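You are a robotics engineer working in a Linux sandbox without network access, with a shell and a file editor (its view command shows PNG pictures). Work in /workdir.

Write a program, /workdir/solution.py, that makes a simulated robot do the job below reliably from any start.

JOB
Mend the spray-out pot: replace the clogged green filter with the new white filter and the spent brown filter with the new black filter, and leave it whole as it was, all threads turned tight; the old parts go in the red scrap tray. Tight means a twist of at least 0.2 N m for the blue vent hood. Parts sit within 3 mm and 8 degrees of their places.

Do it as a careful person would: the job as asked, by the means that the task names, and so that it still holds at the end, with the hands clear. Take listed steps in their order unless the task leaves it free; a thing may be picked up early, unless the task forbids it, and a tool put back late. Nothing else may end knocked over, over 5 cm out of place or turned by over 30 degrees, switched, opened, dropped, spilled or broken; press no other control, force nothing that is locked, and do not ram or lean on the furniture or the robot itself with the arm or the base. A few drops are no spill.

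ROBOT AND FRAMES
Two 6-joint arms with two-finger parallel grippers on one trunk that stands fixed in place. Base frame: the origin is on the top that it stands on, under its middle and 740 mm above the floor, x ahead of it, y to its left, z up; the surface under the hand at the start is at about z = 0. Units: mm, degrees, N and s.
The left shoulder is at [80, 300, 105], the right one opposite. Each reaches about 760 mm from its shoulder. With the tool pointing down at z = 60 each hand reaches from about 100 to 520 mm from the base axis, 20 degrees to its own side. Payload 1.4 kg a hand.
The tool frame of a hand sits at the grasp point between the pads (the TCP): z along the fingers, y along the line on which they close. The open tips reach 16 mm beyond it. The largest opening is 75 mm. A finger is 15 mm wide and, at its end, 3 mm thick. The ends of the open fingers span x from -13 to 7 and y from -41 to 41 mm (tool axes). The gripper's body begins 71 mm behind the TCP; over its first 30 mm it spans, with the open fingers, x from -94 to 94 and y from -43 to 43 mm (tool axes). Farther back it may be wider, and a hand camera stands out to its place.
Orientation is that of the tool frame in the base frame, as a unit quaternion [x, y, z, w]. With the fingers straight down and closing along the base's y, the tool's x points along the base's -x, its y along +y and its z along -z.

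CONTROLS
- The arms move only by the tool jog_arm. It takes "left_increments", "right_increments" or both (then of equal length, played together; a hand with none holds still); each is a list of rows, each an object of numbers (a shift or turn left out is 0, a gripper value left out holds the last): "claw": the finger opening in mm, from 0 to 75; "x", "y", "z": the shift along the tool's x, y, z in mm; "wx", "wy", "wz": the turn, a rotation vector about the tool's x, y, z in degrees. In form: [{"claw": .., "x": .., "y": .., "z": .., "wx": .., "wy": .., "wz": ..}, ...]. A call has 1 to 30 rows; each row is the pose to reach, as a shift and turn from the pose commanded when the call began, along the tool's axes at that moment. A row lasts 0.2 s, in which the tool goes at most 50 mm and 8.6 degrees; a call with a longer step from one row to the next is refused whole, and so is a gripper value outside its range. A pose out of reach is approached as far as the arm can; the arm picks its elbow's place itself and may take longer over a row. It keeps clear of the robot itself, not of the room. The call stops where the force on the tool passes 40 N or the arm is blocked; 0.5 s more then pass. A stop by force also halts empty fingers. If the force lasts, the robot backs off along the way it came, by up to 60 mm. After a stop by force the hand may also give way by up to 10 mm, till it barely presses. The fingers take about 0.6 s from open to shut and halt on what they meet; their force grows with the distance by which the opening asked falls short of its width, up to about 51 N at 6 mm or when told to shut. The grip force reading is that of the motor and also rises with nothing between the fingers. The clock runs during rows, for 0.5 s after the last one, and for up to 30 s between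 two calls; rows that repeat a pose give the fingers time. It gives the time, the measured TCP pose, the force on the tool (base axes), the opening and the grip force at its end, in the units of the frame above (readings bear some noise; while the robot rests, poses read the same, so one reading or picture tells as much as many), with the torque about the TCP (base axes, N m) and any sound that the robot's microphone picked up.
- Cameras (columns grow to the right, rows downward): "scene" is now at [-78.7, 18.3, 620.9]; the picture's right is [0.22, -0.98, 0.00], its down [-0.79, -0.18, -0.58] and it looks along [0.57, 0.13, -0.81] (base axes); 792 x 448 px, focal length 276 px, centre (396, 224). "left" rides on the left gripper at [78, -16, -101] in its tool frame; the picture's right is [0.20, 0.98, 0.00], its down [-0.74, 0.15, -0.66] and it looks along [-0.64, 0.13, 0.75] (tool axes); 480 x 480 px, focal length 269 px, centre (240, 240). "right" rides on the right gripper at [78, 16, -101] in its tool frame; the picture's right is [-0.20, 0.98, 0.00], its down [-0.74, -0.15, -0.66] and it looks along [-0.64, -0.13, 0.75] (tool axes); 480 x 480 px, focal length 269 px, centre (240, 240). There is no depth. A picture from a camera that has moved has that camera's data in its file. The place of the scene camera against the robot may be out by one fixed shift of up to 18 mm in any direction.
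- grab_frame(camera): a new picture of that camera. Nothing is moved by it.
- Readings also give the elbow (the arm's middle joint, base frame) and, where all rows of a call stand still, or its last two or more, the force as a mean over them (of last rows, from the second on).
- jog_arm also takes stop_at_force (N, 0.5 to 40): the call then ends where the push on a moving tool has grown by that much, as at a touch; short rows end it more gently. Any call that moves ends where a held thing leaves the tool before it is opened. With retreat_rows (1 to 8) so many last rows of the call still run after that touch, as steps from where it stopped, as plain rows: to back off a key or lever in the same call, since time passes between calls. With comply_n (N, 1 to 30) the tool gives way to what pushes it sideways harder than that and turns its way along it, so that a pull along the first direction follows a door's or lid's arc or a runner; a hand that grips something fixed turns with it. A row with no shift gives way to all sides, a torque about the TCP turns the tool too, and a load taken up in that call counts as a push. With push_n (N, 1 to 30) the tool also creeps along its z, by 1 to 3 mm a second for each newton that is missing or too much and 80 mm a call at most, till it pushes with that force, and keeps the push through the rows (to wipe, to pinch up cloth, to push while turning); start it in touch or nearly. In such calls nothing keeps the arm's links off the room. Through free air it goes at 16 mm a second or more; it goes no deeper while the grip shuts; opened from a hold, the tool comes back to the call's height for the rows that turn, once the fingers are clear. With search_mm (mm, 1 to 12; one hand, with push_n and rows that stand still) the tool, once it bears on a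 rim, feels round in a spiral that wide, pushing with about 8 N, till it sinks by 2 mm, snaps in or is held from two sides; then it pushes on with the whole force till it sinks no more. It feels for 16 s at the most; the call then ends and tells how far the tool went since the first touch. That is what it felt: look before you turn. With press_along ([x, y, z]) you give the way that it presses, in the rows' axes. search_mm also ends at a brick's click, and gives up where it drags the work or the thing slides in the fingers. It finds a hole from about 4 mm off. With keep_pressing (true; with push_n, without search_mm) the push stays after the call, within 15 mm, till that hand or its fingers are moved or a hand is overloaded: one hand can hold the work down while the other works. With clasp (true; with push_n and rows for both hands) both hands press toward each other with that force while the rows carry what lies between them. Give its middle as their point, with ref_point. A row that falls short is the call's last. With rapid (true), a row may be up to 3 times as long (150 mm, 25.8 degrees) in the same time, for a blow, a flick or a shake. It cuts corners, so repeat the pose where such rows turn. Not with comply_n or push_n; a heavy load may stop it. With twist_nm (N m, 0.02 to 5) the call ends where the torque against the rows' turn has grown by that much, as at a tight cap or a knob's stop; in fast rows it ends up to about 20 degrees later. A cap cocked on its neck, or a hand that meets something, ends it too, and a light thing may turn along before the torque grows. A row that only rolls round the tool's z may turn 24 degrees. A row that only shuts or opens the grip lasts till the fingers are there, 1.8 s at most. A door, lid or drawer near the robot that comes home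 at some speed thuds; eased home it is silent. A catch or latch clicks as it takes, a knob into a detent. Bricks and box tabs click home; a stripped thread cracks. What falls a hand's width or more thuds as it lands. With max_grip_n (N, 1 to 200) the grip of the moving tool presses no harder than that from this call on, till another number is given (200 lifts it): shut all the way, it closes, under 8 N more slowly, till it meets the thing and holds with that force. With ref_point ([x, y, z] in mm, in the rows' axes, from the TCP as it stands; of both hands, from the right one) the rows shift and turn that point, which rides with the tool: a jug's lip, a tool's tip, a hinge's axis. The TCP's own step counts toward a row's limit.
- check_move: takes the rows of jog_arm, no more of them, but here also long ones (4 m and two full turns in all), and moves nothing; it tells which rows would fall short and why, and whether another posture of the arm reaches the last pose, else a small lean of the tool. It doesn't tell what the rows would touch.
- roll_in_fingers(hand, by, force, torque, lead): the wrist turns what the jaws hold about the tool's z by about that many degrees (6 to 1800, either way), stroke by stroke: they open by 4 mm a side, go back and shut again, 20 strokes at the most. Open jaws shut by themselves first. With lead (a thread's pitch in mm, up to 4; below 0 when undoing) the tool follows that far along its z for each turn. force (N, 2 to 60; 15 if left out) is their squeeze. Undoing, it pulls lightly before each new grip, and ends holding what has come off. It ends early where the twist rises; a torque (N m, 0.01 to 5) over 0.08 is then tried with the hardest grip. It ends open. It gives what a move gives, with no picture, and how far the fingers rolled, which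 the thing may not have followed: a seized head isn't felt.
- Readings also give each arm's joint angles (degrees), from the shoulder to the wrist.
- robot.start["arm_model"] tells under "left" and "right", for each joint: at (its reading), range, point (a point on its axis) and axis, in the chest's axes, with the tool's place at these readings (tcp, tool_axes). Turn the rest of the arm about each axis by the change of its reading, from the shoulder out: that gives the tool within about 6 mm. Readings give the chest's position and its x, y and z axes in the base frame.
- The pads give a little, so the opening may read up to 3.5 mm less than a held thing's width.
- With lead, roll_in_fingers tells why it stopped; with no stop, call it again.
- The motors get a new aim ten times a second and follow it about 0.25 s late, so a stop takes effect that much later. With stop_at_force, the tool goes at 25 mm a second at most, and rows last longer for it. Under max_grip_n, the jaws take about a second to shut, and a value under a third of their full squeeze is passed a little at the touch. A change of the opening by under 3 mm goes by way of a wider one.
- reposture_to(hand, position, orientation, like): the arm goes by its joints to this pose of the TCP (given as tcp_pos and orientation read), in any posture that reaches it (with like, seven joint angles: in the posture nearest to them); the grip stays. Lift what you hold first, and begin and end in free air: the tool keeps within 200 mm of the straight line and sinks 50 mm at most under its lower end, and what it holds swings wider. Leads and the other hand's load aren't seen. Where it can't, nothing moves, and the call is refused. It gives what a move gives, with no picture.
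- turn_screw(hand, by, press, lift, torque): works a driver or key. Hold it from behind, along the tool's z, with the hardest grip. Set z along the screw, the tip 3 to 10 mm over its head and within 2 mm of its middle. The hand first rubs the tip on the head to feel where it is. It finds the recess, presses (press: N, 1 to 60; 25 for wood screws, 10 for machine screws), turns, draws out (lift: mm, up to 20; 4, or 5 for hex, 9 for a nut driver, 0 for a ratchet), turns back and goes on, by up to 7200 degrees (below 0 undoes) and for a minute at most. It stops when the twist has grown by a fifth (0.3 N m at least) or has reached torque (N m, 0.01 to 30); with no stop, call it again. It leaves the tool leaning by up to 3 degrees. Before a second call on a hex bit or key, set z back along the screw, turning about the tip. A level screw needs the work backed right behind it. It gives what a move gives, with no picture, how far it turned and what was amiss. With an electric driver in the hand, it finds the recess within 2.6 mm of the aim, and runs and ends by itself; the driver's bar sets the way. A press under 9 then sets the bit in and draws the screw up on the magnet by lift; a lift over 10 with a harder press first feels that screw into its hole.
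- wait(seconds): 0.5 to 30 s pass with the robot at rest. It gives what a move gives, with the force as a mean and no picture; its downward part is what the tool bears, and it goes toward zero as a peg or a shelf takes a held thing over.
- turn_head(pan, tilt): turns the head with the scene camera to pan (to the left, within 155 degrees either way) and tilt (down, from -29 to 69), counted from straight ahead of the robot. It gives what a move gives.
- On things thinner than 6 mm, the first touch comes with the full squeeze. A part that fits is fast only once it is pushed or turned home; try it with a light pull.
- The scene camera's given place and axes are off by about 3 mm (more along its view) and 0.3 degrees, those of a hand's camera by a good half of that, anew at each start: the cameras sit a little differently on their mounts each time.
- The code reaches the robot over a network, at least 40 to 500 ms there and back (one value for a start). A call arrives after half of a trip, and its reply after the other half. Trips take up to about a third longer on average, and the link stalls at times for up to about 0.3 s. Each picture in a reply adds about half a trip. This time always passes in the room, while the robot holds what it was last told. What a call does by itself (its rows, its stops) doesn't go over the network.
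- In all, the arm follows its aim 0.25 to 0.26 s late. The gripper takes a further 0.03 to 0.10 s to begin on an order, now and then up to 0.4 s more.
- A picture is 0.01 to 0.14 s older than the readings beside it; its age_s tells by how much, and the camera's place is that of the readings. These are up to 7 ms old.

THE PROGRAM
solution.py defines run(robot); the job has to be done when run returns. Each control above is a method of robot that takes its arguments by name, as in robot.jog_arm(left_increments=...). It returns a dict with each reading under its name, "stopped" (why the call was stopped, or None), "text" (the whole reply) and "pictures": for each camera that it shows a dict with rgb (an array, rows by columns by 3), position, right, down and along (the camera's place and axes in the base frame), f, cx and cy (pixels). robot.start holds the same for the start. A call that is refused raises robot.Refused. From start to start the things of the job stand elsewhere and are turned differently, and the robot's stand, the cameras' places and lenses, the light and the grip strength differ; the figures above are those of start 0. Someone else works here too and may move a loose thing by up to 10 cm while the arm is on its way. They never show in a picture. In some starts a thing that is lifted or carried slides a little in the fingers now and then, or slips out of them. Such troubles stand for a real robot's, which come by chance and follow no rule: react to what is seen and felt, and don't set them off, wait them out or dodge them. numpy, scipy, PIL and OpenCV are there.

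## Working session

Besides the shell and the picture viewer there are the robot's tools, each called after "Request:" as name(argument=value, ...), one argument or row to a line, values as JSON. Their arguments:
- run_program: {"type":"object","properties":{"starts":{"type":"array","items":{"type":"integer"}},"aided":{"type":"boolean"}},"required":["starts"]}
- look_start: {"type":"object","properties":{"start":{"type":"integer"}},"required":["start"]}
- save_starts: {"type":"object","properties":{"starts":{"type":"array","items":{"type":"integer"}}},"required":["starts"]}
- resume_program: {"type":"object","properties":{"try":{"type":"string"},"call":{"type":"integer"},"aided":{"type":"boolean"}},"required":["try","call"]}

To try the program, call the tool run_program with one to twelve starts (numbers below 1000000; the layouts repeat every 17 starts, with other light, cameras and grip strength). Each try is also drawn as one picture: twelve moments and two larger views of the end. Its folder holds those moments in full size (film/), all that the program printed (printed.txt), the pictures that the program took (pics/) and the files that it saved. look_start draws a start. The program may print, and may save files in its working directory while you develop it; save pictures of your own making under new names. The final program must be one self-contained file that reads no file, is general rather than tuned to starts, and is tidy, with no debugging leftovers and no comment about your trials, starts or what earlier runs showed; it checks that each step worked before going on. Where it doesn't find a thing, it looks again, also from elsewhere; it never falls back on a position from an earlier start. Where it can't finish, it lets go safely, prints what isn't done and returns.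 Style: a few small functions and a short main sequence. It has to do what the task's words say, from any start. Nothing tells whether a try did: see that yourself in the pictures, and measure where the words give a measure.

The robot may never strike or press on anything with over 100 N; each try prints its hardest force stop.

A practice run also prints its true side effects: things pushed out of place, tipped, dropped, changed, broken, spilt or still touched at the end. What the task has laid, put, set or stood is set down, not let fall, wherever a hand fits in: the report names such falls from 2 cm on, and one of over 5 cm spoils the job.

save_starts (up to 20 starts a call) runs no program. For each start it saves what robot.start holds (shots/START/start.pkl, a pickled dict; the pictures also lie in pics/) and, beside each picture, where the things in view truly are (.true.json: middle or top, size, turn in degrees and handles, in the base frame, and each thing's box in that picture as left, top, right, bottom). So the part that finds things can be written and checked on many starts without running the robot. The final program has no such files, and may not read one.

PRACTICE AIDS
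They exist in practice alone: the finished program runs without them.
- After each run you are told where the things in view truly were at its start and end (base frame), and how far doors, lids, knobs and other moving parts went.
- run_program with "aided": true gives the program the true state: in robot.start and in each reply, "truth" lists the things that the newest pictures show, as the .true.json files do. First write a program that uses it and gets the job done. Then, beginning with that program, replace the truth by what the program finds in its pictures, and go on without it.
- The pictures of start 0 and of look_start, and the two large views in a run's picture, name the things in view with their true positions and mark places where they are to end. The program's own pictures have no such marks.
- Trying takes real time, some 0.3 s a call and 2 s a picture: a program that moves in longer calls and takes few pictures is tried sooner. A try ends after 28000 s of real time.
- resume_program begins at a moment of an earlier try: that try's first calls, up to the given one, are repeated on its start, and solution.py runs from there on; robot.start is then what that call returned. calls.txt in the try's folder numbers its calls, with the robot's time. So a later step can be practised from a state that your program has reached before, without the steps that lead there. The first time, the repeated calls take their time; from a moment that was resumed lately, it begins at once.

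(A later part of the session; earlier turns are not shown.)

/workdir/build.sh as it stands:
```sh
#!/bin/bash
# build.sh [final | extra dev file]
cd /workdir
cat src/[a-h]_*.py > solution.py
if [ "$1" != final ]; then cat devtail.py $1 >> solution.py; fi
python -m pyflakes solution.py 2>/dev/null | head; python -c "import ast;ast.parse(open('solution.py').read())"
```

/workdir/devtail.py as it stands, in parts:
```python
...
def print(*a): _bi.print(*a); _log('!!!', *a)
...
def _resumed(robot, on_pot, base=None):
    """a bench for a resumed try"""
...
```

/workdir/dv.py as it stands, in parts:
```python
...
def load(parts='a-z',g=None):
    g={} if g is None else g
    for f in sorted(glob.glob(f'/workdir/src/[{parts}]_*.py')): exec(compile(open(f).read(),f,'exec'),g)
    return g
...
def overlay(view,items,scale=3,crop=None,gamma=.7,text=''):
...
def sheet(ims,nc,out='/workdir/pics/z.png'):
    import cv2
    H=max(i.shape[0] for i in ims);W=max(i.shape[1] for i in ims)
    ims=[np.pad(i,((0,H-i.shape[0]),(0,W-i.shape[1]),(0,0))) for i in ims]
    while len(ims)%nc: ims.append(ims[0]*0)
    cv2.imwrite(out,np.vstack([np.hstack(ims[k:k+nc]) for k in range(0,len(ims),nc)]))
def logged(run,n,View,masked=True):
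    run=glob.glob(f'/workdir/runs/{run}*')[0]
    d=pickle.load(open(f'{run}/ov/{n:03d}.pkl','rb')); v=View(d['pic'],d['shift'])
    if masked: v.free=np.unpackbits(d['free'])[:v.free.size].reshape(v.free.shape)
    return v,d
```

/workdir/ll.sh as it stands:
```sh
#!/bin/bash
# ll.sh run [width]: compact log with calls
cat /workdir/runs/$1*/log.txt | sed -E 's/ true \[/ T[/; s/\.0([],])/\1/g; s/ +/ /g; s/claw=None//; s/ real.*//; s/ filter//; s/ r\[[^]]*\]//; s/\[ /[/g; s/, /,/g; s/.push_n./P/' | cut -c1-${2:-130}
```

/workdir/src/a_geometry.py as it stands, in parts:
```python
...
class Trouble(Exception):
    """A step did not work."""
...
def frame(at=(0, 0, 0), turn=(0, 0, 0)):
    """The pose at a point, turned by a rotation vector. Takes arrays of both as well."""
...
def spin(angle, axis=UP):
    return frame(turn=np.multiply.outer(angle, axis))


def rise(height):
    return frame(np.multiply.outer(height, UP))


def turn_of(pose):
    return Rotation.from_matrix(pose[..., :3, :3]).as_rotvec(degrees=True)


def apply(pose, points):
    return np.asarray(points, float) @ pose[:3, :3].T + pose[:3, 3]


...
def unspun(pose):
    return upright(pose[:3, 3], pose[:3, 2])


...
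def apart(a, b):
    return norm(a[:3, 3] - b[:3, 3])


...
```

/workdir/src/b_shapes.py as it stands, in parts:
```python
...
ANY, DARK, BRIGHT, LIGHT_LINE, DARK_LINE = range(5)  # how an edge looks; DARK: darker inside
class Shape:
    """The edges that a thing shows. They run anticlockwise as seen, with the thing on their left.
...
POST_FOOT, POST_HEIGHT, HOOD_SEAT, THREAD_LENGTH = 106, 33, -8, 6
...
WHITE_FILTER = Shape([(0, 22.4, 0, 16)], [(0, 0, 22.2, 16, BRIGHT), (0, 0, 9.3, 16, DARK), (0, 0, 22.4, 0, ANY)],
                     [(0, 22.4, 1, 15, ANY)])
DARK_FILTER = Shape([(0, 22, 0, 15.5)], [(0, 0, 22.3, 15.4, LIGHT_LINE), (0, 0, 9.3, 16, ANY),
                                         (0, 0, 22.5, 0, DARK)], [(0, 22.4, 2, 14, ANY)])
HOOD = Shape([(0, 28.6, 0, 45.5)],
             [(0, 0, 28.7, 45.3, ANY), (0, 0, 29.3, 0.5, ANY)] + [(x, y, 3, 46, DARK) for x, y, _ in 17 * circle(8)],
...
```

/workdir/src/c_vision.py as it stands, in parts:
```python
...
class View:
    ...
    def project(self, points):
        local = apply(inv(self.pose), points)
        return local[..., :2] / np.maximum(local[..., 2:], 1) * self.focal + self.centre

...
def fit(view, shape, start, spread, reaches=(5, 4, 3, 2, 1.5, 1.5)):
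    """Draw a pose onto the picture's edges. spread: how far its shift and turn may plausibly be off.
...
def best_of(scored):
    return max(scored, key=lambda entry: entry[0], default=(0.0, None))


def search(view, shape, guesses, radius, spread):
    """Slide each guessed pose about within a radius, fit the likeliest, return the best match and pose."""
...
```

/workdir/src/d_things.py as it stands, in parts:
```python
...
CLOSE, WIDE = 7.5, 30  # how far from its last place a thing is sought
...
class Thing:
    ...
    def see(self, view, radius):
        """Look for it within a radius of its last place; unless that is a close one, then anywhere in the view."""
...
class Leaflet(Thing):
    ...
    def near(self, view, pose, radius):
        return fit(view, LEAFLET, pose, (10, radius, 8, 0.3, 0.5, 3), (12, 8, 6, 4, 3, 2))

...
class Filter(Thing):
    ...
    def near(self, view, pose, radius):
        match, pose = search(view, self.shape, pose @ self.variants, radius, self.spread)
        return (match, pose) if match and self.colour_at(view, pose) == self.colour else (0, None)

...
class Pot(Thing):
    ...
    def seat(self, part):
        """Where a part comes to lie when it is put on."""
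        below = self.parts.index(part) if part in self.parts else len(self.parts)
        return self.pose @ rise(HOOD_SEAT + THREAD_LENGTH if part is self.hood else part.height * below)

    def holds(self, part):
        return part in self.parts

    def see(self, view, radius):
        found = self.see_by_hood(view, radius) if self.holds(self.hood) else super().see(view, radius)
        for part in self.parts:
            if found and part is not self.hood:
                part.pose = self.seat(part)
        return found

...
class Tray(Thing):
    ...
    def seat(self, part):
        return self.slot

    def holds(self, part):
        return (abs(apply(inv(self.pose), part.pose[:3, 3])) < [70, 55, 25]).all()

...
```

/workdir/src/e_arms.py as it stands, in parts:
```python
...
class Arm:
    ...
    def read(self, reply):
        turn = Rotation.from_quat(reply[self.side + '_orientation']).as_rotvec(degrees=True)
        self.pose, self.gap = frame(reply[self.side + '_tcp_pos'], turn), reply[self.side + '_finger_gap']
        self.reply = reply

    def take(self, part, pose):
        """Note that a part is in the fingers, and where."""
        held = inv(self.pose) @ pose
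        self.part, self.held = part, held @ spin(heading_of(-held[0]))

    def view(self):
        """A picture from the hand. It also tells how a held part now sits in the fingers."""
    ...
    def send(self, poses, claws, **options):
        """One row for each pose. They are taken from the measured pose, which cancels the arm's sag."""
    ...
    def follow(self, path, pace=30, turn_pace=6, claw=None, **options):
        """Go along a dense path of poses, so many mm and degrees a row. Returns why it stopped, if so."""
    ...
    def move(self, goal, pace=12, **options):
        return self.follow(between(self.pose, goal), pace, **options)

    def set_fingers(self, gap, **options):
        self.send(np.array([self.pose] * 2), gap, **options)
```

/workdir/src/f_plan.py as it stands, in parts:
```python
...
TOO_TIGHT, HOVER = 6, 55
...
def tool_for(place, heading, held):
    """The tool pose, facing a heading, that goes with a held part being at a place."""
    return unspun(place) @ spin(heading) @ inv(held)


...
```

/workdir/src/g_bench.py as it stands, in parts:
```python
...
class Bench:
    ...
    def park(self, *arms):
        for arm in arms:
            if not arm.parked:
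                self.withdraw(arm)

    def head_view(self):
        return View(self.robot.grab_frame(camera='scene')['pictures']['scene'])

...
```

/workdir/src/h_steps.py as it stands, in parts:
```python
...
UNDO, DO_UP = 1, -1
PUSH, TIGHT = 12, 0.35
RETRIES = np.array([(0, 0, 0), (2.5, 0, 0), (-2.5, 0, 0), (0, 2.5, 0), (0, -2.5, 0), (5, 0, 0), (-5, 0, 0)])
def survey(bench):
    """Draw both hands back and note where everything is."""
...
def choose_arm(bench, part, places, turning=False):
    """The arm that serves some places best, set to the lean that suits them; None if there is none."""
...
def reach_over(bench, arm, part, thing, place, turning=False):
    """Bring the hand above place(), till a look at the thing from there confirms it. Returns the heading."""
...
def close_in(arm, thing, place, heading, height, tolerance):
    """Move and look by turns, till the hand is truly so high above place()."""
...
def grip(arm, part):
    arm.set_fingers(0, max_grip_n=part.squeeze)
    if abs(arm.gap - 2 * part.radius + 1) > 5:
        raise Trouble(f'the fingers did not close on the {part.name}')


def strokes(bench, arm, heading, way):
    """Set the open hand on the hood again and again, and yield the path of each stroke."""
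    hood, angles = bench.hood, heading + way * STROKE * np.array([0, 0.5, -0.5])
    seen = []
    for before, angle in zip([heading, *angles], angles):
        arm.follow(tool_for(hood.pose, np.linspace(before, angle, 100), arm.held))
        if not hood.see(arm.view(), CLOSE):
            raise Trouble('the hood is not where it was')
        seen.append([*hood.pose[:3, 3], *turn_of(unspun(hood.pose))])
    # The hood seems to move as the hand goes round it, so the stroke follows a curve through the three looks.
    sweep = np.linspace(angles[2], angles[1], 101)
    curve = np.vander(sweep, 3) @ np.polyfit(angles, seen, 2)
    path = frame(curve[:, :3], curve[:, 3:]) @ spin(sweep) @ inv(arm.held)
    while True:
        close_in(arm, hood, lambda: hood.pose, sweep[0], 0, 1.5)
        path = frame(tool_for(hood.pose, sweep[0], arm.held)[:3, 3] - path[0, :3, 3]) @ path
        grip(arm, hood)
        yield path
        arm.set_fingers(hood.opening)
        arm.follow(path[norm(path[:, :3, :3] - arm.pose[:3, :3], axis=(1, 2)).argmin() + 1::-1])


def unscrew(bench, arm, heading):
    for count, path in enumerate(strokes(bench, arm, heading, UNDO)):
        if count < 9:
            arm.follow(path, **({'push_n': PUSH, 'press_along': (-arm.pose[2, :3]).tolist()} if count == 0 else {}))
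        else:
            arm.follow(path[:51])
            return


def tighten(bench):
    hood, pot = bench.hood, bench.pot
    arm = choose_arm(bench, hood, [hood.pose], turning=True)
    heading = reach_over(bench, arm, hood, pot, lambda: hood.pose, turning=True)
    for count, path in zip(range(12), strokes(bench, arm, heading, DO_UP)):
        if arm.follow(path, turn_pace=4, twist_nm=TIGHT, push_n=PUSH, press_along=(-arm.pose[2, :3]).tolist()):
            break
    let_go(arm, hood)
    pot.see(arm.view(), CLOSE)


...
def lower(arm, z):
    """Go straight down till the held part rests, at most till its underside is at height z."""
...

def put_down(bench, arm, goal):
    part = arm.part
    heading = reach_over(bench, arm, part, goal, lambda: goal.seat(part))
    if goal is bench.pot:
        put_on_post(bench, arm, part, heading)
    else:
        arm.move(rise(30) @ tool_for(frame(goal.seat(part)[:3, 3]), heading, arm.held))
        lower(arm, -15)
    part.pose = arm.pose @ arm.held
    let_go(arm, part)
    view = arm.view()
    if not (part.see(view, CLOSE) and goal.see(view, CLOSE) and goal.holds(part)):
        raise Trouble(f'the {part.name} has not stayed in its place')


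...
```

```bash
cd /workdir && python - <<'EOF'
import re
p='src/h_steps.py'; s=open(p).read()
a=s.index('def tighten(bench):'); b=s.index('def put_down(bench, arm, goal):')
s=s[:a]+'''def get_at(bench, part, *places):
    """Set the open fingers round a part, with an arm that also serves some places. Returns arm and heading."""
    source = bench.pot if bench.pot.holds(part) else part
    screwed = source is bench.pot and part is bench.hood
    arm = choose_arm(bench, part, [part.pose, *places], screwed) or choose_arm(bench, part, [part.pose], screwed)
    if not arm:
        raise Trouble(f'neither hand can get at the {part.name}')
    heading = reach_over(bench, arm, part, source, lambda: part.pose, screwed)
    close_in(arm, source, lambda: part.pose, heading, 20, 5)
    close_in(arm, source, lambda: part.pose, heading, 0, 3)
    return arm, heading


def tighten(bench):
    hood, pot = bench.hood, bench.pot
    arm, heading = get_at(bench, hood)
    for count, path in zip(range(12), strokes(bench, arm, heading, DO_UP)):
        if arm.follow(path, turn_pace=4, twist_nm=TIGHT, **arm.pressing(PUSH)):
            break
    let_go(arm, hood)
    pot.see(arm.view(), CLOSE)


def pick_up(bench, part, goal):
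    pot = bench.pot
    arm, heading = get_at(bench, part, goal.seat(part))
    if pot.holds(part) and part is bench.hood:
        unscrew(bench, arm, heading)
    else:
        grip(arm, part)
    arm.take(part, arm.pose @ arm.held)
    if pot.holds(part):
        pot.parts.remove(part)
    arm.move(rise(HOVER) @ arm.pose, 6)
    return arm


def let_go(arm, part):
    arm.part = None
    arm.set_fingers(part.opening, 3)
    arm.move(rise(HOVER) @ arm.pose)


def put_on_post(bench, arm, part, heading):
    pot = bench.pot
    top = POST_HEIGHT - (pot.seat(part) - pot.pose)[2, 3]
    for offset in RETRIES:
        def place():
            return frame(apply(spin(heading), offset)) @ pot.seat(part)
        close_in(arm, pot, place, heading, top + 20, 8)
        close_in(arm, pot, place, heading, top + 9, 4)
        arm.move(rise(top + 4) @ tool_for(place(), heading, arm.held))
        arm.sink(top + 14)
        if (arm.pose @ arm.held)[2, 3] < pot.seat(part)[2, 3] + 6:
            return pot.parts.append(part)
    raise Trouble(f'the {part.name} does not go onto the pot')


'''+s[b:]
s=s.replace("""        arm.move(rise(30) @ tool_for(frame(goal.seat(part)[:3, 3]), heading, arm.held))
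        lower(arm, -15)""","""        arm.move(rise(30) @ tool_for(frame(goal.seat(part)[:3, 3]), heading, arm.held))
        arm.sink(55)""")
s=s.replace("""            arm.follow(path, **({'push_n': PUSH, 'press_along': (-arm.pose[2, :3]).tolist()} if count == 0 else {}))""","""            arm.follow(path, **(arm.pressing(PUSH) if count == 0 else {}))""")
s=s.replace("        arm.set_fingers(hood.opening)\n","        arm.set_fingers(hood.opening, 4)\n")
s=s.replace("close_in(arm, hood, lambda: hood.pose, sweep[0], 0, 1.5)","close_in(arm, hood, lambda: hood.pose, sweep[0], 0, 2.5)")
open(p,'w').write(s)
p='src/e_arms.py'; s=open(p).read()
a=s.index('    def set_fingers(')
s=s[:a]+'''    def set_fingers(self, gap, ease=0, **options):
        """Open or shut them; ease lifts the hand meanwhile, to take back a push."""
        self.send(np.array([rise(ease) @ self.pose] * 2), gap, **options)

    def pressing(self, force):
        return {'push_n': force, 'press_along': (-self.pose[2, :3]).tolist()}

    def sink(self, depth):
        """Go down softly till the held part rests, by about so much at the most."""
        self.send(np.array([self.pose] * min(int(depth / 2.2) + 2, 30)), None, **self.pressing(4))


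'''
open(p,'w').write(s)
EOF
cat > exp3.py <<'EOF'
def dev_run(robot):
    b=_resumed(robot,['white','black','hood'],0)
    arm=b.arms[0]; arm.move(rise(55)@arm.pose)
    survey(b)
    tighten(b)
    b.park(*b.arms)
    b.pot.see(b.head_view(),WIDE)
EOF
./build.sh exp3.py; sed -n '244,248p' runs/011_start0/calls.txt | cut -c1-200
```

```text
244 405.3 s jog_arm
245 406.9 s jog_arm
246 406.9 s grab_frame
247 409.2 s jog_arm
248 409.3 s grab_frame
```

Request:
resume_program(
  try="011_start0",
  call=246,
  aided=true,
)

```text
start 0: the program ran to its end; ended at 576 s after 77 calls; force stops 0; side effects: none; picture: runs/013_start0/film.png
truly, at the start (base frame, mm): spray-out pot middle [298.0, 1.0, 71.0], turned -112.0 degrees; white filter middle [339.0, 387.0, 8.0], turned -113.0 degrees; black filter middle [302.0, 286.0, 15.0], turned -75.0 degrees; blue vent hood middle [283.0, -34.0, 121.0], turned -112.0 degrees; scrap tray top [307.0, -239.0, 4.0], turned -105.0 degrees; red scrap tray middle [307.0, -239.0, 11.0], turned -105.0 degrees; red bead middle [318.0, -458.0, 7.0], turned -89.0 degrees; filter board middle [224.0, 218.0, 7.0], turned -97.0 degrees; spray-out pot leaflet middle [545.0, -26.0, 133.0], turned -86.0 degrees
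truly, at the end (base frame, mm): spray-out pot middle [297.0, -3.0, 71.0], turned -107.0 degrees; blue vent hood middle [286.0, -39.0, 121.0], turned 19.0 degrees; clogged green filter middle [315.0, -202.0, 12.0], turned -123.0 degrees; spent brown filter middle [297.0, -271.0, 12.0], turned -124.0 degrees; scrap tray top [307.0, -239.0, 4.0], turned -105.0 degrees; red scrap tray middle [307.0, -239.0, 11.0], turned -105.0 degrees; filter board middle [224.0, 218.0, 7.0], turned -97.0 degrees; red bead middle [318.0, -458.0, 7.0], turned -89.0 degrees; spray-out pot leaflet middle [545.0, -26.0, 133.0], turned -86.0 degrees; brass key peg middle [-42.0, -118.0, 11.0], turned -89.0 degrees
```

```bash
cd /workdir; ./ll.sh 013 330 | sed -n '/== tighten/,$p' | grep -E "twist|pot m|TEXT|arm|claw=75 p|n2 claw=75" | sed -E 's/ tones.*//; s/\{.twist.*\} / /' | cut -c1-260
```

```text
 arm ('right',20)
 #9 t448 r n9 claw=75 p[285.2 -50.3 213.6] e[-0.2 -0.3 0.5] F[-2.2,-3.4,-3.1] T[0,0.04,0.04] g74.9 
 v6 #10 pot m=0.53 [286.6 -34.2 108.9] t[1.3 -0.2] h-104 T[297,-3,71] yaw -107.0 tilt 0
 v7 #12 pot m=0.63 [285.2 -33. 109.2] t[1.6 -0.2] h-105 T[297,-3,71] yaw -107.0 tilt 0
 v8 #14 pot m=0.59 [285.3 -33.6 109.7] t[1.7 -0.3] h-106 T[297,-3,71] yaw -107.0 tilt 0
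 #24 t471 r n23   p[281.8 -36.5 143.8] e[0.8 -0. -3.8] F[-3.9,-3.7,13.5] T[0.14,-0.32,0.09] g56.9 
 #25 t472 r n2 claw=75 p[281.3 -36.3 141.7] e[-0.5 0.2 -6.1] F[-1.7,-2.8,-1.9] T[-0.02,-0.07,0.03] g74.9 
 #30 t484 r n23   p[281.5 -36.8 144.9] e[1.2 -1.1 -1.9] F[-2.4,-2,14.1] T[-0.46,0.09,0.12] g56.9 
 #31 t485 r n2 claw=75 p[280.3 -36.8 141.6] e[-1.2 0. -7.3] F[1.9,3.3,1.5] T[-0.08,-0.01,0.04] g74.9 
 #36 t496 r n23   p[282.8 -36.6 144.7] e[1.5 -0.6 -1. ] F[-2.8,-1.7,12.9] T[-0.34,-0.09,0.07] g56.9 
 #37 t497 r n2 claw=75 p[281.7 -37.6 142.1] e[-1.1 -1. -6.6] F[-1.6,-3.3,-1] T[-0.04,-0.05,0.02] g74.9 
 #42 t509 r n23   p[281.9 -36.2 142.8] e[2. -0.8 -2.5] F[-3.3,-4,13.5] T[-0.09,-0.1,0.1] g56.5 
 #43 t510 r n2 claw=75 p[280.7 -36. 141.2] e[-1.2 0.2 -5.6] F[-1.7,-3.1,-2.9] T[-0.02,-0.03,0.06] g74.5 
 #48 t521 r n23   p[282.5 -36.5 142.6] e[1.8 -0.3 -1.7] F[-3.3,-0.2,14.4] T[-0.52,-0.24,0.08] g56.9 
 #49 t522 r n2 claw=75 p[280.6 -37.7 139.3] e[-1.9 -1.2 -7.3] F[-2.6,-2.1,-1.3] T[-0.03,-0.04,0] g74.9 
 #54 t534 r n23   p[282. -37. 140.9] e[1.3 -0.8 -2.6] F[-5.3,-1.6,13.2] T[-0.25,-0.42,0.09] g56.2 
 #55 t535 r n2 claw=75 p[282.2 -37.1 138.4] e[0.2 -0.1 -6.5] F[-2.6,-2.6,-1.5] T[-0.02,-0.06,0.03] g74.9 
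 #60 t546 r n23   p[281.8 -36.1 140.7] e[0.6 -0. -2.1] F[-1.9,-2.4,13.8] T[-0.42,0.15,0.09] g56.9 
 #61 t548 r n2 claw=75 p[280.7 -35.9 138.4] e[-1.1 0.2 -6.3] F[-2.1,-3.6,-0.7] T[-0.01,-0.04,0] g74.9 
 #66 t560 r n23   p[282.2 -36.8 139.7] e[0.6 -0.5 -2.5] F[0.2,0.2,17.1] T[-0.41,0.23,0.33] g56.5 
 #67 t560 r n2 claw=75 p[281.4 -36.5 137.1] e[-0.8 0.3 -6.6] F[-2.1,-2.3,-1.2] T[0.01,0,-0.02] g74.9 
 #72 t569 r n23   p[285.2 -36.8 142. ] e[4.3 -0.8 0.1] F[1,0.3,1.3] T[-0.04,0.05,-0.02] g56.9 stopped in row 4 (right hand): the torque grew by the amount asked; the commanded pose is now the measured one
 #73 t570 r n2 claw=75 p[286. -36.6 144.3] e[0.8 0.2 -0.7] F[-1,-2,-1.3] T[0.02,-0.02,-0.01] g74.9 
 v21 #75 pot m=0.50 [286.9 -30.3 109.3] t[2.2 -0.3] h-105 T[297,-3,71] yaw -107.0 tilt 0
 v22 #77 pot m=0.70 [284.5 -47.9 113.3] t[-0.1 -0.2] h-105 T[297,-3,71] yaw -107.0 tilt 0
```

```bash
cd /workdir && ./ll.sh 013 330 | sed -n '/== tighten/,$p' | grep -E "hood m" | cut -c1-120; python -c "
import pickle,glob
d=pickle.load(open(sorted(glob.glob('runs/013_start0/ov/*.pkl'))[-1],'rb'))
for k in ('blue vent hood','spray-out pot'): print(d['truth'][k])"
```

```text
 v6 #10 hood m=0.78 [286.7 -34.2 106.6] t[1.2 -0.1] h0 T[286,-39,127] yaw 20.0 tilt 0
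 v7 #12 hood m=0.79 [285.4 -33.1 107.1] t[1.5 -0.1] h0 T[286,-39,127] yaw 20.0 tilt 0
 v8 #14 hood m=0.76 [285.5 -33.8 107.5] t[1.5 -0.1] h0 T[286,-39,127] yaw 20.0 tilt 0
 v9 #16 hood m=0.78 [286.4 -34.4 107.2] t[1.5 -0.2] h0 T[286,-39,127] yaw 20.0 tilt 0
 v10 #18 hood m=0.73 [283.7 -35.4 106.4] t[0.8 0.4] h0 T[286,-39,127] yaw 20.0 tilt 0
 v11 #20 hood m=0.74 [287. -32.2 107.1] t[2.4 -0.2] h-0 T[286,-39,127] yaw 20.0 tilt 0
 v12 #22 hood m=0.74 [287.1 -32.5 107.6] t[2.4 -0.4] h-0 T[286,-39,127] yaw 20.0 tilt 0
 v13 #28 hood m=0.72 [286.4 -31.8 106.8] t[2.4 -0.3] h1 T[286,-39,127] yaw -69.0 tilt 0
 v14 #34 hood m=0.75 [287.3 -32. 105.6] t[2.4 -0.3] h2 T[286,-39,126] yaw -158.0 tilt 0
 v15 #40 hood m=0.75 [285.9 -31.5 105.2] t[2.4 -0.2] h2 T[286,-39,125] yaw 112.0 tilt 0
 v16 #46 hood m=0.73 [286.8 -32.3 104.3] t[2.4 -0.4] h3 T[286,-39,124] yaw 23.0 tilt 0
 v17 #52 hood m=0.77 [286.7 -32.3 103.4] t[2.3 -0.2] h5 T[286,-39,124] yaw -65.0 tilt 0
 v18 #58 hood m=0.74 [287.3 -32.2 102.7] t[2.3 -0.3] h7 T[286,-39,123] yaw -153.0 tilt 0
 v19 #64 hood m=0.72 [287.7 -32.3 102.1] t[2.4 -0.3] h9 T[286,-39,122] yaw 119.0 tilt 0
 v20 #70 hood m=0.72 [287. -31.9 101.8] t[2.6 -0.2] h11 T[286,-39,121] yaw 31.0 tilt 0
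 v21 #75 hood m=0.74 [286.9 -30. 101.2] t[2. -0.3] h-0 T[286,-39,121] yaw 19.0 tilt 0
 v22 #77 hood m=0.83 [284.6 -48.1 105.7] t[-1.3 -0.7] h-4 T[286,-39,121] yaw 19.0 tilt 0
{'name': 'blue vent hood', 'centre': [286.0, -39.0, 121.0], 'size': [58.0, 58.0, 46.0], 'yaw': 19.0, 'tilt': 0, 'foot_top_z': [98.0, 144.0]}
{'name': 'spray-out pot', 'centre': [297.0, -3.0, 71.0], 'size': [172.0, 132.0, 142.0], 'yaw': -107.0, 'tilt': 0, 'foot_top_z': [0.0, 142.0]}
```

```bash
cd /workdir && cat > t_dark.py <<'EOF'
from dv import *
import cv2
load('a-d',globals())
ims=[]
for run,n in [('011',29),('011',26),('011',43),('011',18),('011',6),('011',8)]:
    v,d=logged(run,n,View,masked=False); p=d['items'][0] if d['items'] else None
    print(n,d['txt'])
    c=v.project(apply(p,[0,0,8])); ims.append(overlay(v,[],4,(c[0]-60,c[1]-55,c[0]+60,c[1]+55),gamma=.5,text=d['txt']))
sheet(ims,3)
EOF
python t_dark.py
```

```text
29 29 held black 0.38 pot 0.54 
26 26 black 0.49 
43 43 black 0.54 pot 0.50 
18 18 held white 0.47 pot 0.55 
6 6 hood 0.75 
8 8 pot 0.51 
```

View /workdir/pics/z.png

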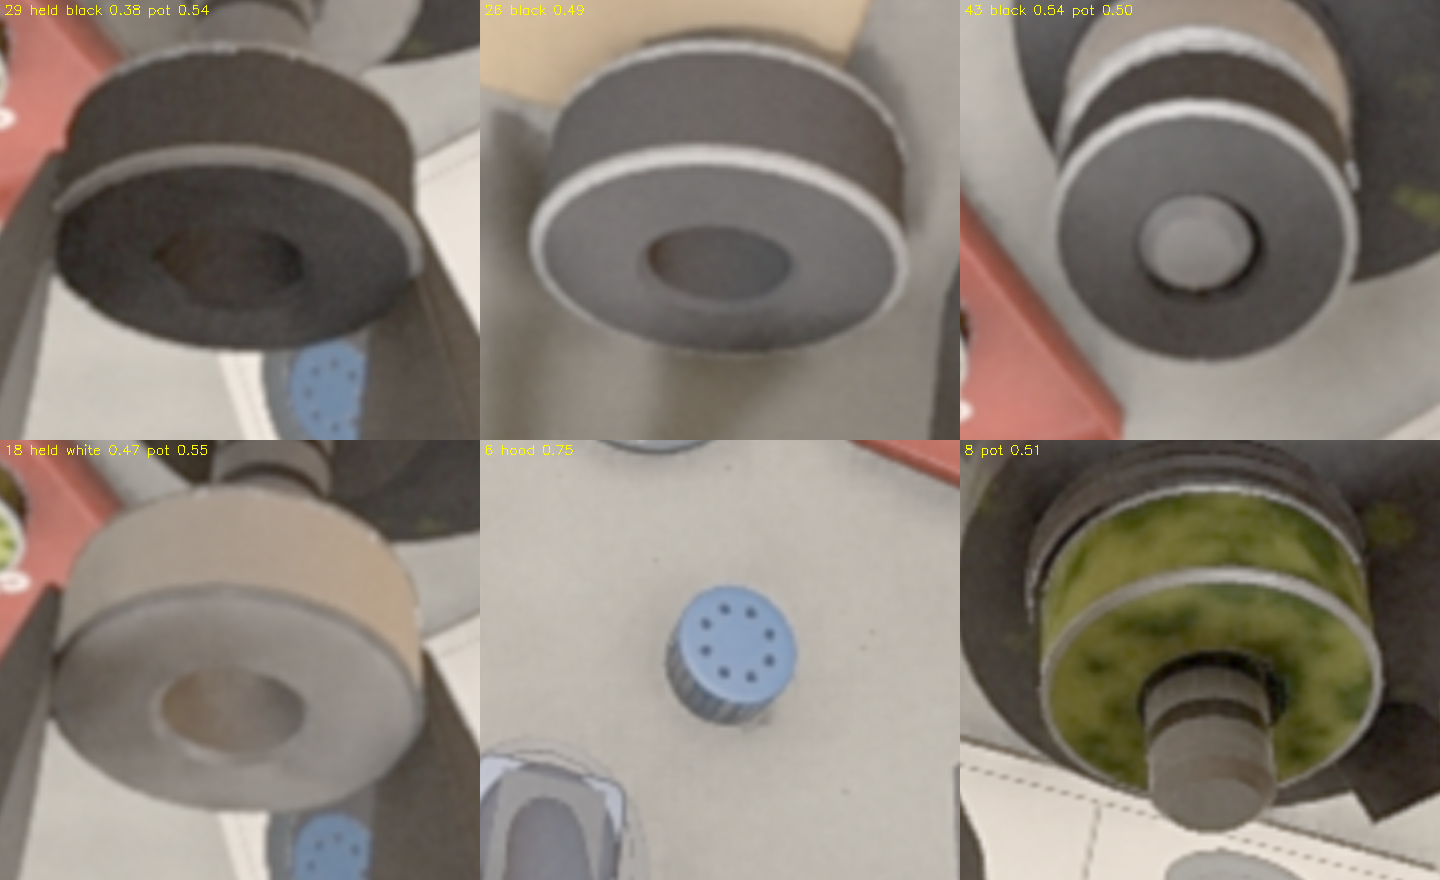

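```bash
cd /workdir && cat > t_dark2.py <<'EOF'
from dv import *
import cv2
from scipy.optimize import minimize
load('a-d',globals())
data=[logged('011',n,View) for n in (8,9,10,24,25,26,43)]
held=[logged('011',n,View,masked=False) for n in (27,28,30,33,36,39,42)]
print([d['txt'] for v,d in data+held])
def shape(p):
    return Shape([(0,22.3,0.5,15.2),(0,21.2,0,16)],[(0,0,p[0],16,DARK),(0,0,22.5,p[1],BRIGHT),(0,0,p[2],p[3],ANY),(0,0,22.4,p[4],DARK)],[(0,p[5],2,14,ANY)])
items=[(v,d['items'][0]) for v,d in data[3:]+held]
def score(p,verbose=False):
    S=shape(p); r=[]
    for k,(v,pose) in enumerate(items):
        m,q=best_of(fit(v,S,pose@frame((0,0,z)),(5,5,5,8,8,1)) for z in (0,-2,2)); r.append(m)
        if verbose: print(f'{m:.2f}',(inv(pose)@q)[:3,3],turn_of(inv(pose)@q))
    return -np.mean(r)
p=np.array([21.4,14.4,9.3,16,1.5,22.4]); print(score(p,True))
for it in range(2):
  for i in range(6):
    c=[(score(p+d*np.eye(6)[i]),d) for d in (-.8,-.5,-.25,0,.25,.5,.8)]; s,d=min(c); p[i]+=d
  print(np.round(p,2).tolist(),s)
score(p,True)
EOF
python t_dark2.py
```

```text
['8 pot 0.51 ', '9 pot 0.49 ', '10 held green 0.38 scrap -1.00 ', '24 black 0.49 ', '25 black 0.53 ', '26 black 0.49 ', '43 black 0.54 pot 0.50 ', '27 held black 0.41 pot 0.55 ', '28 held black 0.38 pot 0.56 ', '30 held black 0.38 pot 0.53 ', '33 held black 0.42 pot 0.52 ', '36 held black 0.41 pot 0.52 ', '39 held black 0.42 pot 0.51 ', '42 held black 0.42 pot 0.50 ']
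0.64 [-0.8 -0.  -1.9] [-0.3  3.4 -0. ]
0.69 [-1.5 -0.2  0. ] [-0.3  1.7 -0. ]
0.67 [-1.6 -0.2  0.1] [-0.1  1.5 -0. ]
0.62 [-1.1 -0.1  0.4] [-0.2  1.3  0. ]
0.64 [-2.1 -0.5  0.7] [-0.5  2.  -0. ]
0.65 [-1.7 -0.4  0.5] [-0.8  1.9 -0. ]
0.64 [-7.  -2.6  4.5] [-2.4  3.4 -0. ]
0.59 [-1.6 -0.1 -0. ] [ 0.1  2.3 -0. ]
0.60 [-1.3 -0.2 -0.2] [-0.3  2.1 -0. ]
0.59 [-1.2 -0.2 -0.1] [-0.2  1.8 -0. ]
0.60 [-1.4 -0.3  0. ] [-0.1  1.9 -0. ]
-0.6300616500305866
[21.4, 14.15, 9.8, 15.2, 1.5, 21.6] -0.7126904762447227
[21.65, 14.15, 9.0, 14.4, 1.25, 20.8] -0.7354581874465954
0.76 [-0.1  0.  -2.7] [-0.3  3.8  0. ]
0.80 [-0.8 -0.2 -0.6] [-0.4  2.1 -0. ]
0.80 [-0.8 -0.1 -0.4] [-0.2  1.8  0. ]
0.64 [-0.8 -0.1 -0.4] [-0.3  1.8  0. ]
0.74 [-1.9 -0.3  0.5] [-0.5  2.5  0. ]
0.76 [-1.2 -0.3  0.1] [-0.8  2.3 -0. ]
0.76 [-6.7 -2.5  4.2] [-2.4  3.8 -0. ]
0.71 [-1.1 -0.  -0.6] [ 0.1  2.7 -0. ]
0.71 [-0.9 -0.1 -0.6] [-0.3  2.5 -0. ]
0.70 [-0.8 -0.1 -0.5] [-0.3  2.2 -0. ]
0.71 [-1.  -0.2 -0.4] [-0.1  2.4 -0. ]
```

```bash
cd /workdir && python - <<'EOF'
p='src/b_shapes.py'; s=open(p).read()
a=s.index('DARK_FILTER ='); b=s.index('HOOD = Shape')
s=s[:a]+'''DARK_FILTER = Shape([(0, 21.2, 0, 16)], [(0, 0, 21.5, 16, DARK), (0, 0, 22.5, 14.2, BRIGHT), (0, 0, 9.2, 14.6, ANY),
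                                         (0, 0, 22.4, 1.3, DARK)], [(0, 21.3, 2, 14, ANY)])
'''+s[b:]
s=s.replace("DARK_FILTER = Shape([(0, 21.2, 0, 16)],","DARK_FILTER = Shape([(0, 22.3, 0.5, 15.2)],")
open(p,'w').write(s)
EOF
cat > t_dark3.py <<'EOF'
from dv import *
load('a-d',globals())
for col,ns in (('black',range(28,43)),('white',range(17,23))):
  for n in ns:
    v,d=logged('011',n,View,masked=False); f=Filter(col)
    out=[f.near(v,frame(o)@d['items'][0],CLOSE) for o in [(0,0,0),(3,0,-3),(-3,2,3)]]
    m,p=out[0]; t=np.array(d['truth'][col+' filter']['centre'])-[285.5,-38.5,114]
    print(n,f'{m:.2f}',(p-d['items'][1])[:3,3]-t,[round(apart(p,q),1) for _,q in out[1:]],turn_of(unspun(p))[:2])
EOF
python t_dark3.py; cat t_col.py | head -30
```

```text
28 0.75 [-2.1  2.2 -0.8] [np.float64(0.2), np.float64(0.4)] [-1.3 -1.1]
29 0.74 [-2.1  1.9 -0.3] [np.float64(0.2), np.float64(0.1)] [-1.8 -0.7]
30 0.75 [-1.8  2.3 -0.2] [np.float64(0.2), np.float64(0.2)] [-1.   1.7]
31 0.70 [-2.1  1.8  0.4] [np.float64(0.2), np.float64(0.3)] [-4.7 -2.3]
32 0.68 [-1.7  1.5 -0.1] [np.float64(0.3), np.float64(0.2)] [-1.3  0.5]
33 0.68 [-2.3  2.4  0.4] [np.float64(0.2), np.float64(0.3)] [-0.4 -0. ]
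34 0.68 [-1.7  1.3 -0.2] [np.float64(0.2), np.float64(0.2)] [-1.2  0. ]
35 0.68 [-1.7  1.6 -0.4] [np.float64(0.3), np.float64(0.3)] [-0.4  0.5]
36 0.69 [-2.1  2.6  0. ] [np.float64(0.2), np.float64(0.3)] [-0.8  0.4]
37 0.66 [-1.8  2.3 -0.1] [np.float64(0.1), np.float64(0.3)] [-0.5  0.3]
38 0.70 [-1.5  2.3  0.3] [np.float64(0.2), np.float64(0.2)] [-0.7 -0. ]
39 0.68 [-1.7  1.8  0.3] [np.float64(0.2), np.float64(0.2)] [-0.7  0. ]
40 0.68 [-1.7  1.9 -0.3] [np.float64(0.2), np.float64(0.3)] [-0.4  0.1]
41 0.69 [-1.   2.1 -0.3] [np.float64(0.2), np.float64(0.2)] [-0.6 -0. ]
42 0.70 [-1.   1.8 -1. ] [np.float64(0.2), np.float64(0.2)] [-0.6 -0.1]
17 0.47 [ 1.   0.8 -3.2] [np.float64(0.6), np.float64(1.2)] [-0.9 -1.8]
18 0.47 [ 1.1 -0.2 -2.8] [np.float64(0.4), np.float64(0.7)] [-2.4 -1.8]
19 0.49 [ 0.7  1.  -2.8] [np.float64(0.5), np.float64(1.0)] [-2.5 -1.8]
20 0.47 [ 1.1 -0.2 -3.3] [np.float64(0.4), np.float64(0.6)] [-2.3 -1.7]
21 0.49 [ 0.2  0.5 -3.3] [np.float64(0.3), np.float64(0.4)] [-2.  -1.1]
22 0.48 [ 0.8  1.1 -3. ] [np.float64(0.6), np.float64(0.2)] [-2.3 -1.2]
from dv import *
load('a-d',globals())
L=pickle.load(open('runs/007_start0/log.pkl','rb')); ims=[]
for i,n in ((0,'brown'),(2,'brown'),(2,'green'),(3,'brown'),(4,'green'),(6,'green'),(7,'green'),(7,'brown'),(14,'white'),(15,'white'),(16,'black'),(17,'black'),(17,'white')):
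    r=L[i]; v=View(list(r['pictures'].values())[0]); t=[t for t in r['truth'] if n in t['name']][0]
    F=Filter(n); m,p=search(v,F.shape,frame(np.array(t['centre'])-8*UP)@F.variants,20,F.spread)
    print(i,n,round(m,2),apply(p,8*UP)-t['centre'],turn_of(unspun(p)),t['tilt'],np.round(100*F.tones_at(v,p)),F.colour_at(v,p))
    c=v.project(apply(p,8*UP)); ims.append(overlay(v,[(F.shape,p)],3,(c[0]-70,c[1]-60,c[0]+70,c[1]+60),text=f'{i} {m:.2f}'))
sheet(ims,4)
```

```bash
cd /workdir && cat > t_white.py <<'EOF'
from dv import *
load('a-d',globals())
H=[logged('011',n,View,masked=False) for n in range(17,23)]
T=[logged('011',n,View) for n in (13,14,15,23)]
print([d['txt'] for v,d in T])
def test(S,name):
    e=[];ms=[];tl=[]
    for v,d in H:
        m,p=search(v,S,d['items'][0]@Filter.variants,CLOSE,Filter.spread)
        t=np.array(d['truth']['white filter']['centre'])-[285.5,-38.5,114]
        e.append(apply(inv(unspun(d['items'][1])),p[:3,3])-t); ms.append(m); tl.append(turn_of(unspun(p))[:2])
    r=[search(v,S,d['items'][0]@Filter.variants,CLOSE,Filter.spread) for v,d in T]
    print(name,f'{np.mean(ms):.2f}',np.mean(e,0),np.std(e,0),'tilt',np.mean(tl,0),'table',[round(m,2) for m,p in r],np.array([p[2,3] for m,p in r]),'post',(r[-1][1]-T[-1][1]['items'][1])[:3,3])
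test(WHITE_FILTER,'old')
D=[(0,22.3,.5,15.2)]
for r1 in (21.2,21.6):
  for hz,hr in ((16,9.3),(14.6,9.2)):
    for extra in ([],[(0,0,22.5,14.2,DARK)]):
      for bz in (0,1.3):
        test(Shape(D,[(0,0,r1,16,BRIGHT),(0,0,hr,hz,DARK),(0,0,22.4,bz,ANY)]+extra,[(0,21.5,2,14,ANY)]),f'{r1} {hz} {len(extra)} {bz}')
EOF
python t_white.py
```

```text
['13 white 0.56 ', '14 white 0.46 ', '15 white 0.45 ', '23 white 0.44 pot 0.57 ']
old 0.48 [ 1.8 -1.1 -3.1] [0.3 0.5 0.2] tilt [-2.  -1.6] table [0.56, 0.44, 0.46, 0.45] [  2.6   2.8  -1.  115.1] post [-2.2  1.5  1.7]
21.2 16 0 0 0.47 [ 1.7 -0.7 -1.6] [0.3 0.5 0.2] tilt [-4.6 -4.2] table [0.43, 0.4, 0.47, 0.47] [  5.1   4.7   4.4 117.5] post [-2.6  2.2  4. ]
21.2 16 0 1.3 0.48 [-0.9  1.2  0.4] [0.5 0.6 0.4] tilt [-4.7 -2.5] table [0.45, 0.42, 0.49, 0.55] [  5.8   5.9   4.3 115. ] post [-2.7  2.6  1.5]
21.2 16 1 0 0.39 [-0.5 -0.4 -0.1] [0.5 1.2 1.4] tilt [-6.4 -0.8] table [0.28, 0.3, 0.35, 0.38] [  5.2   4.9   4.8 115.7] post [-2.1  2.   2.3]
21.2 16 1 1.3 0.36 [-1.1  1.2 -0.4] [0.7 0.5 0.7] tilt [-3.3 -0.5] table [0.3, 0.31, 0.38, 0.39] [  5.7   5.9   4.6 117.4] post [-3.4  3.8  4. ]
21.2 14.6 0 0 0.50 [ 0.6 -0.2 -0.7] [0.9 0.7 0.6] tilt [-5.  -3.4] table [0.5, 0.41, 0.49, 0.5] [  5.4   4.6   4.4 114.1] post [-0.6  1.2  0.7]
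21.2 14.6 0 1.3 0.56 [-1.5  1.7  1. ] [0.3 0.5 0.2] tilt [-4.5 -2.1] table [0.53, 0.38, 0.51, 0.58] [  5.8   4.1   4.4 114.5] post [-2.4  2.3  1.1]
21.2 14.6 1 0 0.43 [-0.8  0.2  0.6] [0.4 0.6 0.3] tilt [-6.1 -1.2] table [0.3, 0.3, 0.34, 0.37] [  5.4   5.7   5.  115.8] post [-2.2  2.1  2.3]
21.2 14.6 1 1.3 0.39 [-1.1  1.3  0.6] [0.5 0.6 0.4] tilt [-4.5 -2.3] table [0.31, 0.3, 0.38, 0.37] [  5.9   5.8   5.1 116.1] post [-2.5  2.7  2.6]
21.6 16 0 0 0.52 [ 1.7 -0.8 -2.1] [0.4 0.5 0.3] tilt [-3.5 -3.5] table [0.49, 0.44, 0.45, 0.45] [  4.8   3.9   1.1 116.5] post [-2.4  2.   3.1]
21.6 16 0 1.3 0.45 [ 0.5  0.5 -1.6] [0.4 0.4 0.2] tilt [-2.2 -2. ] table [0.52, 0.43, 0.47, 0.47] [  5.1   4.1   1.6 114.5] post [-2.9  2.9  1.1]
21.6 16 1 0 0.45 [ 0.2 -1.6 -2.8] [0.3 0.7 0.2] tilt [-4.   1.1] table [0.32, 0.34, 0.37, 0.37] [  4.8   3.8   1.1 116.6] post [-2.8  2.7  3.1]
21.6 16 1 1.3 0.40 [ 0.4 -0.5 -2.2] [0.4 1.2 0.4] tilt [-2.7 -0.3] table [0.33, 0.33, 0.38, 0.37] [  4.9   4.1   1.6 116.9] post [-3.1  3.   3.5]
21.6 14.6 0 0 0.57 [ 1.2 -0.6 -1.4] [0.4 0.5 0.2] tilt [-3.9 -3.2] table [0.55, 0.42, 0.43, 0.49] [  4.9   3.3   2.6 113.1] post [-0.3  1.  -0.4]
21.6 14.6 0 1.3 0.44 [ 0.4  0.1 -0.9] [1.1 0.8 0.7] tilt [-3.8 -2.7] table [0.59, 0.39, 0.47, 0.48] [  5.    3.8   2.6 114.3] post [-1.8  2.4  0.8]
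21.6 14.6 1 0 0.48 [-0.5  0.   0.1] [0.4 0.5 0.4] tilt [-5.  -1.2] table [0.33, 0.33, 0.38, 0.38] [  5.    3.9   4.2 116.2] post [-2.5  2.4  2.8]
21.6 14.6 1 1.3 0.40 [-0.2 -0.2 -0.2] [0.3 0.6 0.1] tilt [-5.1 -1.5] table [0.35, 0.32, 0.4, 0.37] [  4.9   3.7   4.7 116.5] post [-2.7  3.1  3.1]
```

```bash
cd /workdir && cat > t_white2.py <<'EOF'
from dv import *
import cv2
load('a-d',globals())
ims=[]
S=Shape([(0,22.3,.5,15.2)],[(0,0,21.4,16,BRIGHT),(0,0,9.2,14.6,DARK),(0,0,22.4,0.5,ANY)],[(0,21.5,2,14,ANY)])
for n in (18,14,15,23):
    v,d=logged('011',n,View,masked=False); m,p=search(v,S,d['items'][0]@Filter.variants,CLOSE,Filter.spread)
    c=v.project(apply(p,[0,0,8])); 
    v.rgb=np.clip((v.rgb-40)*1.4,0,255)
    ims.append(overlay(v,[(S,p)],6,(c[0]-55,c[1]-48,c[0]+55,c[1]+48),gamma=.8,text=f'{n} {m:.2f}'))
sheet(ims,2)
EOF
python t_white2.py
```

```text
(no output)
```

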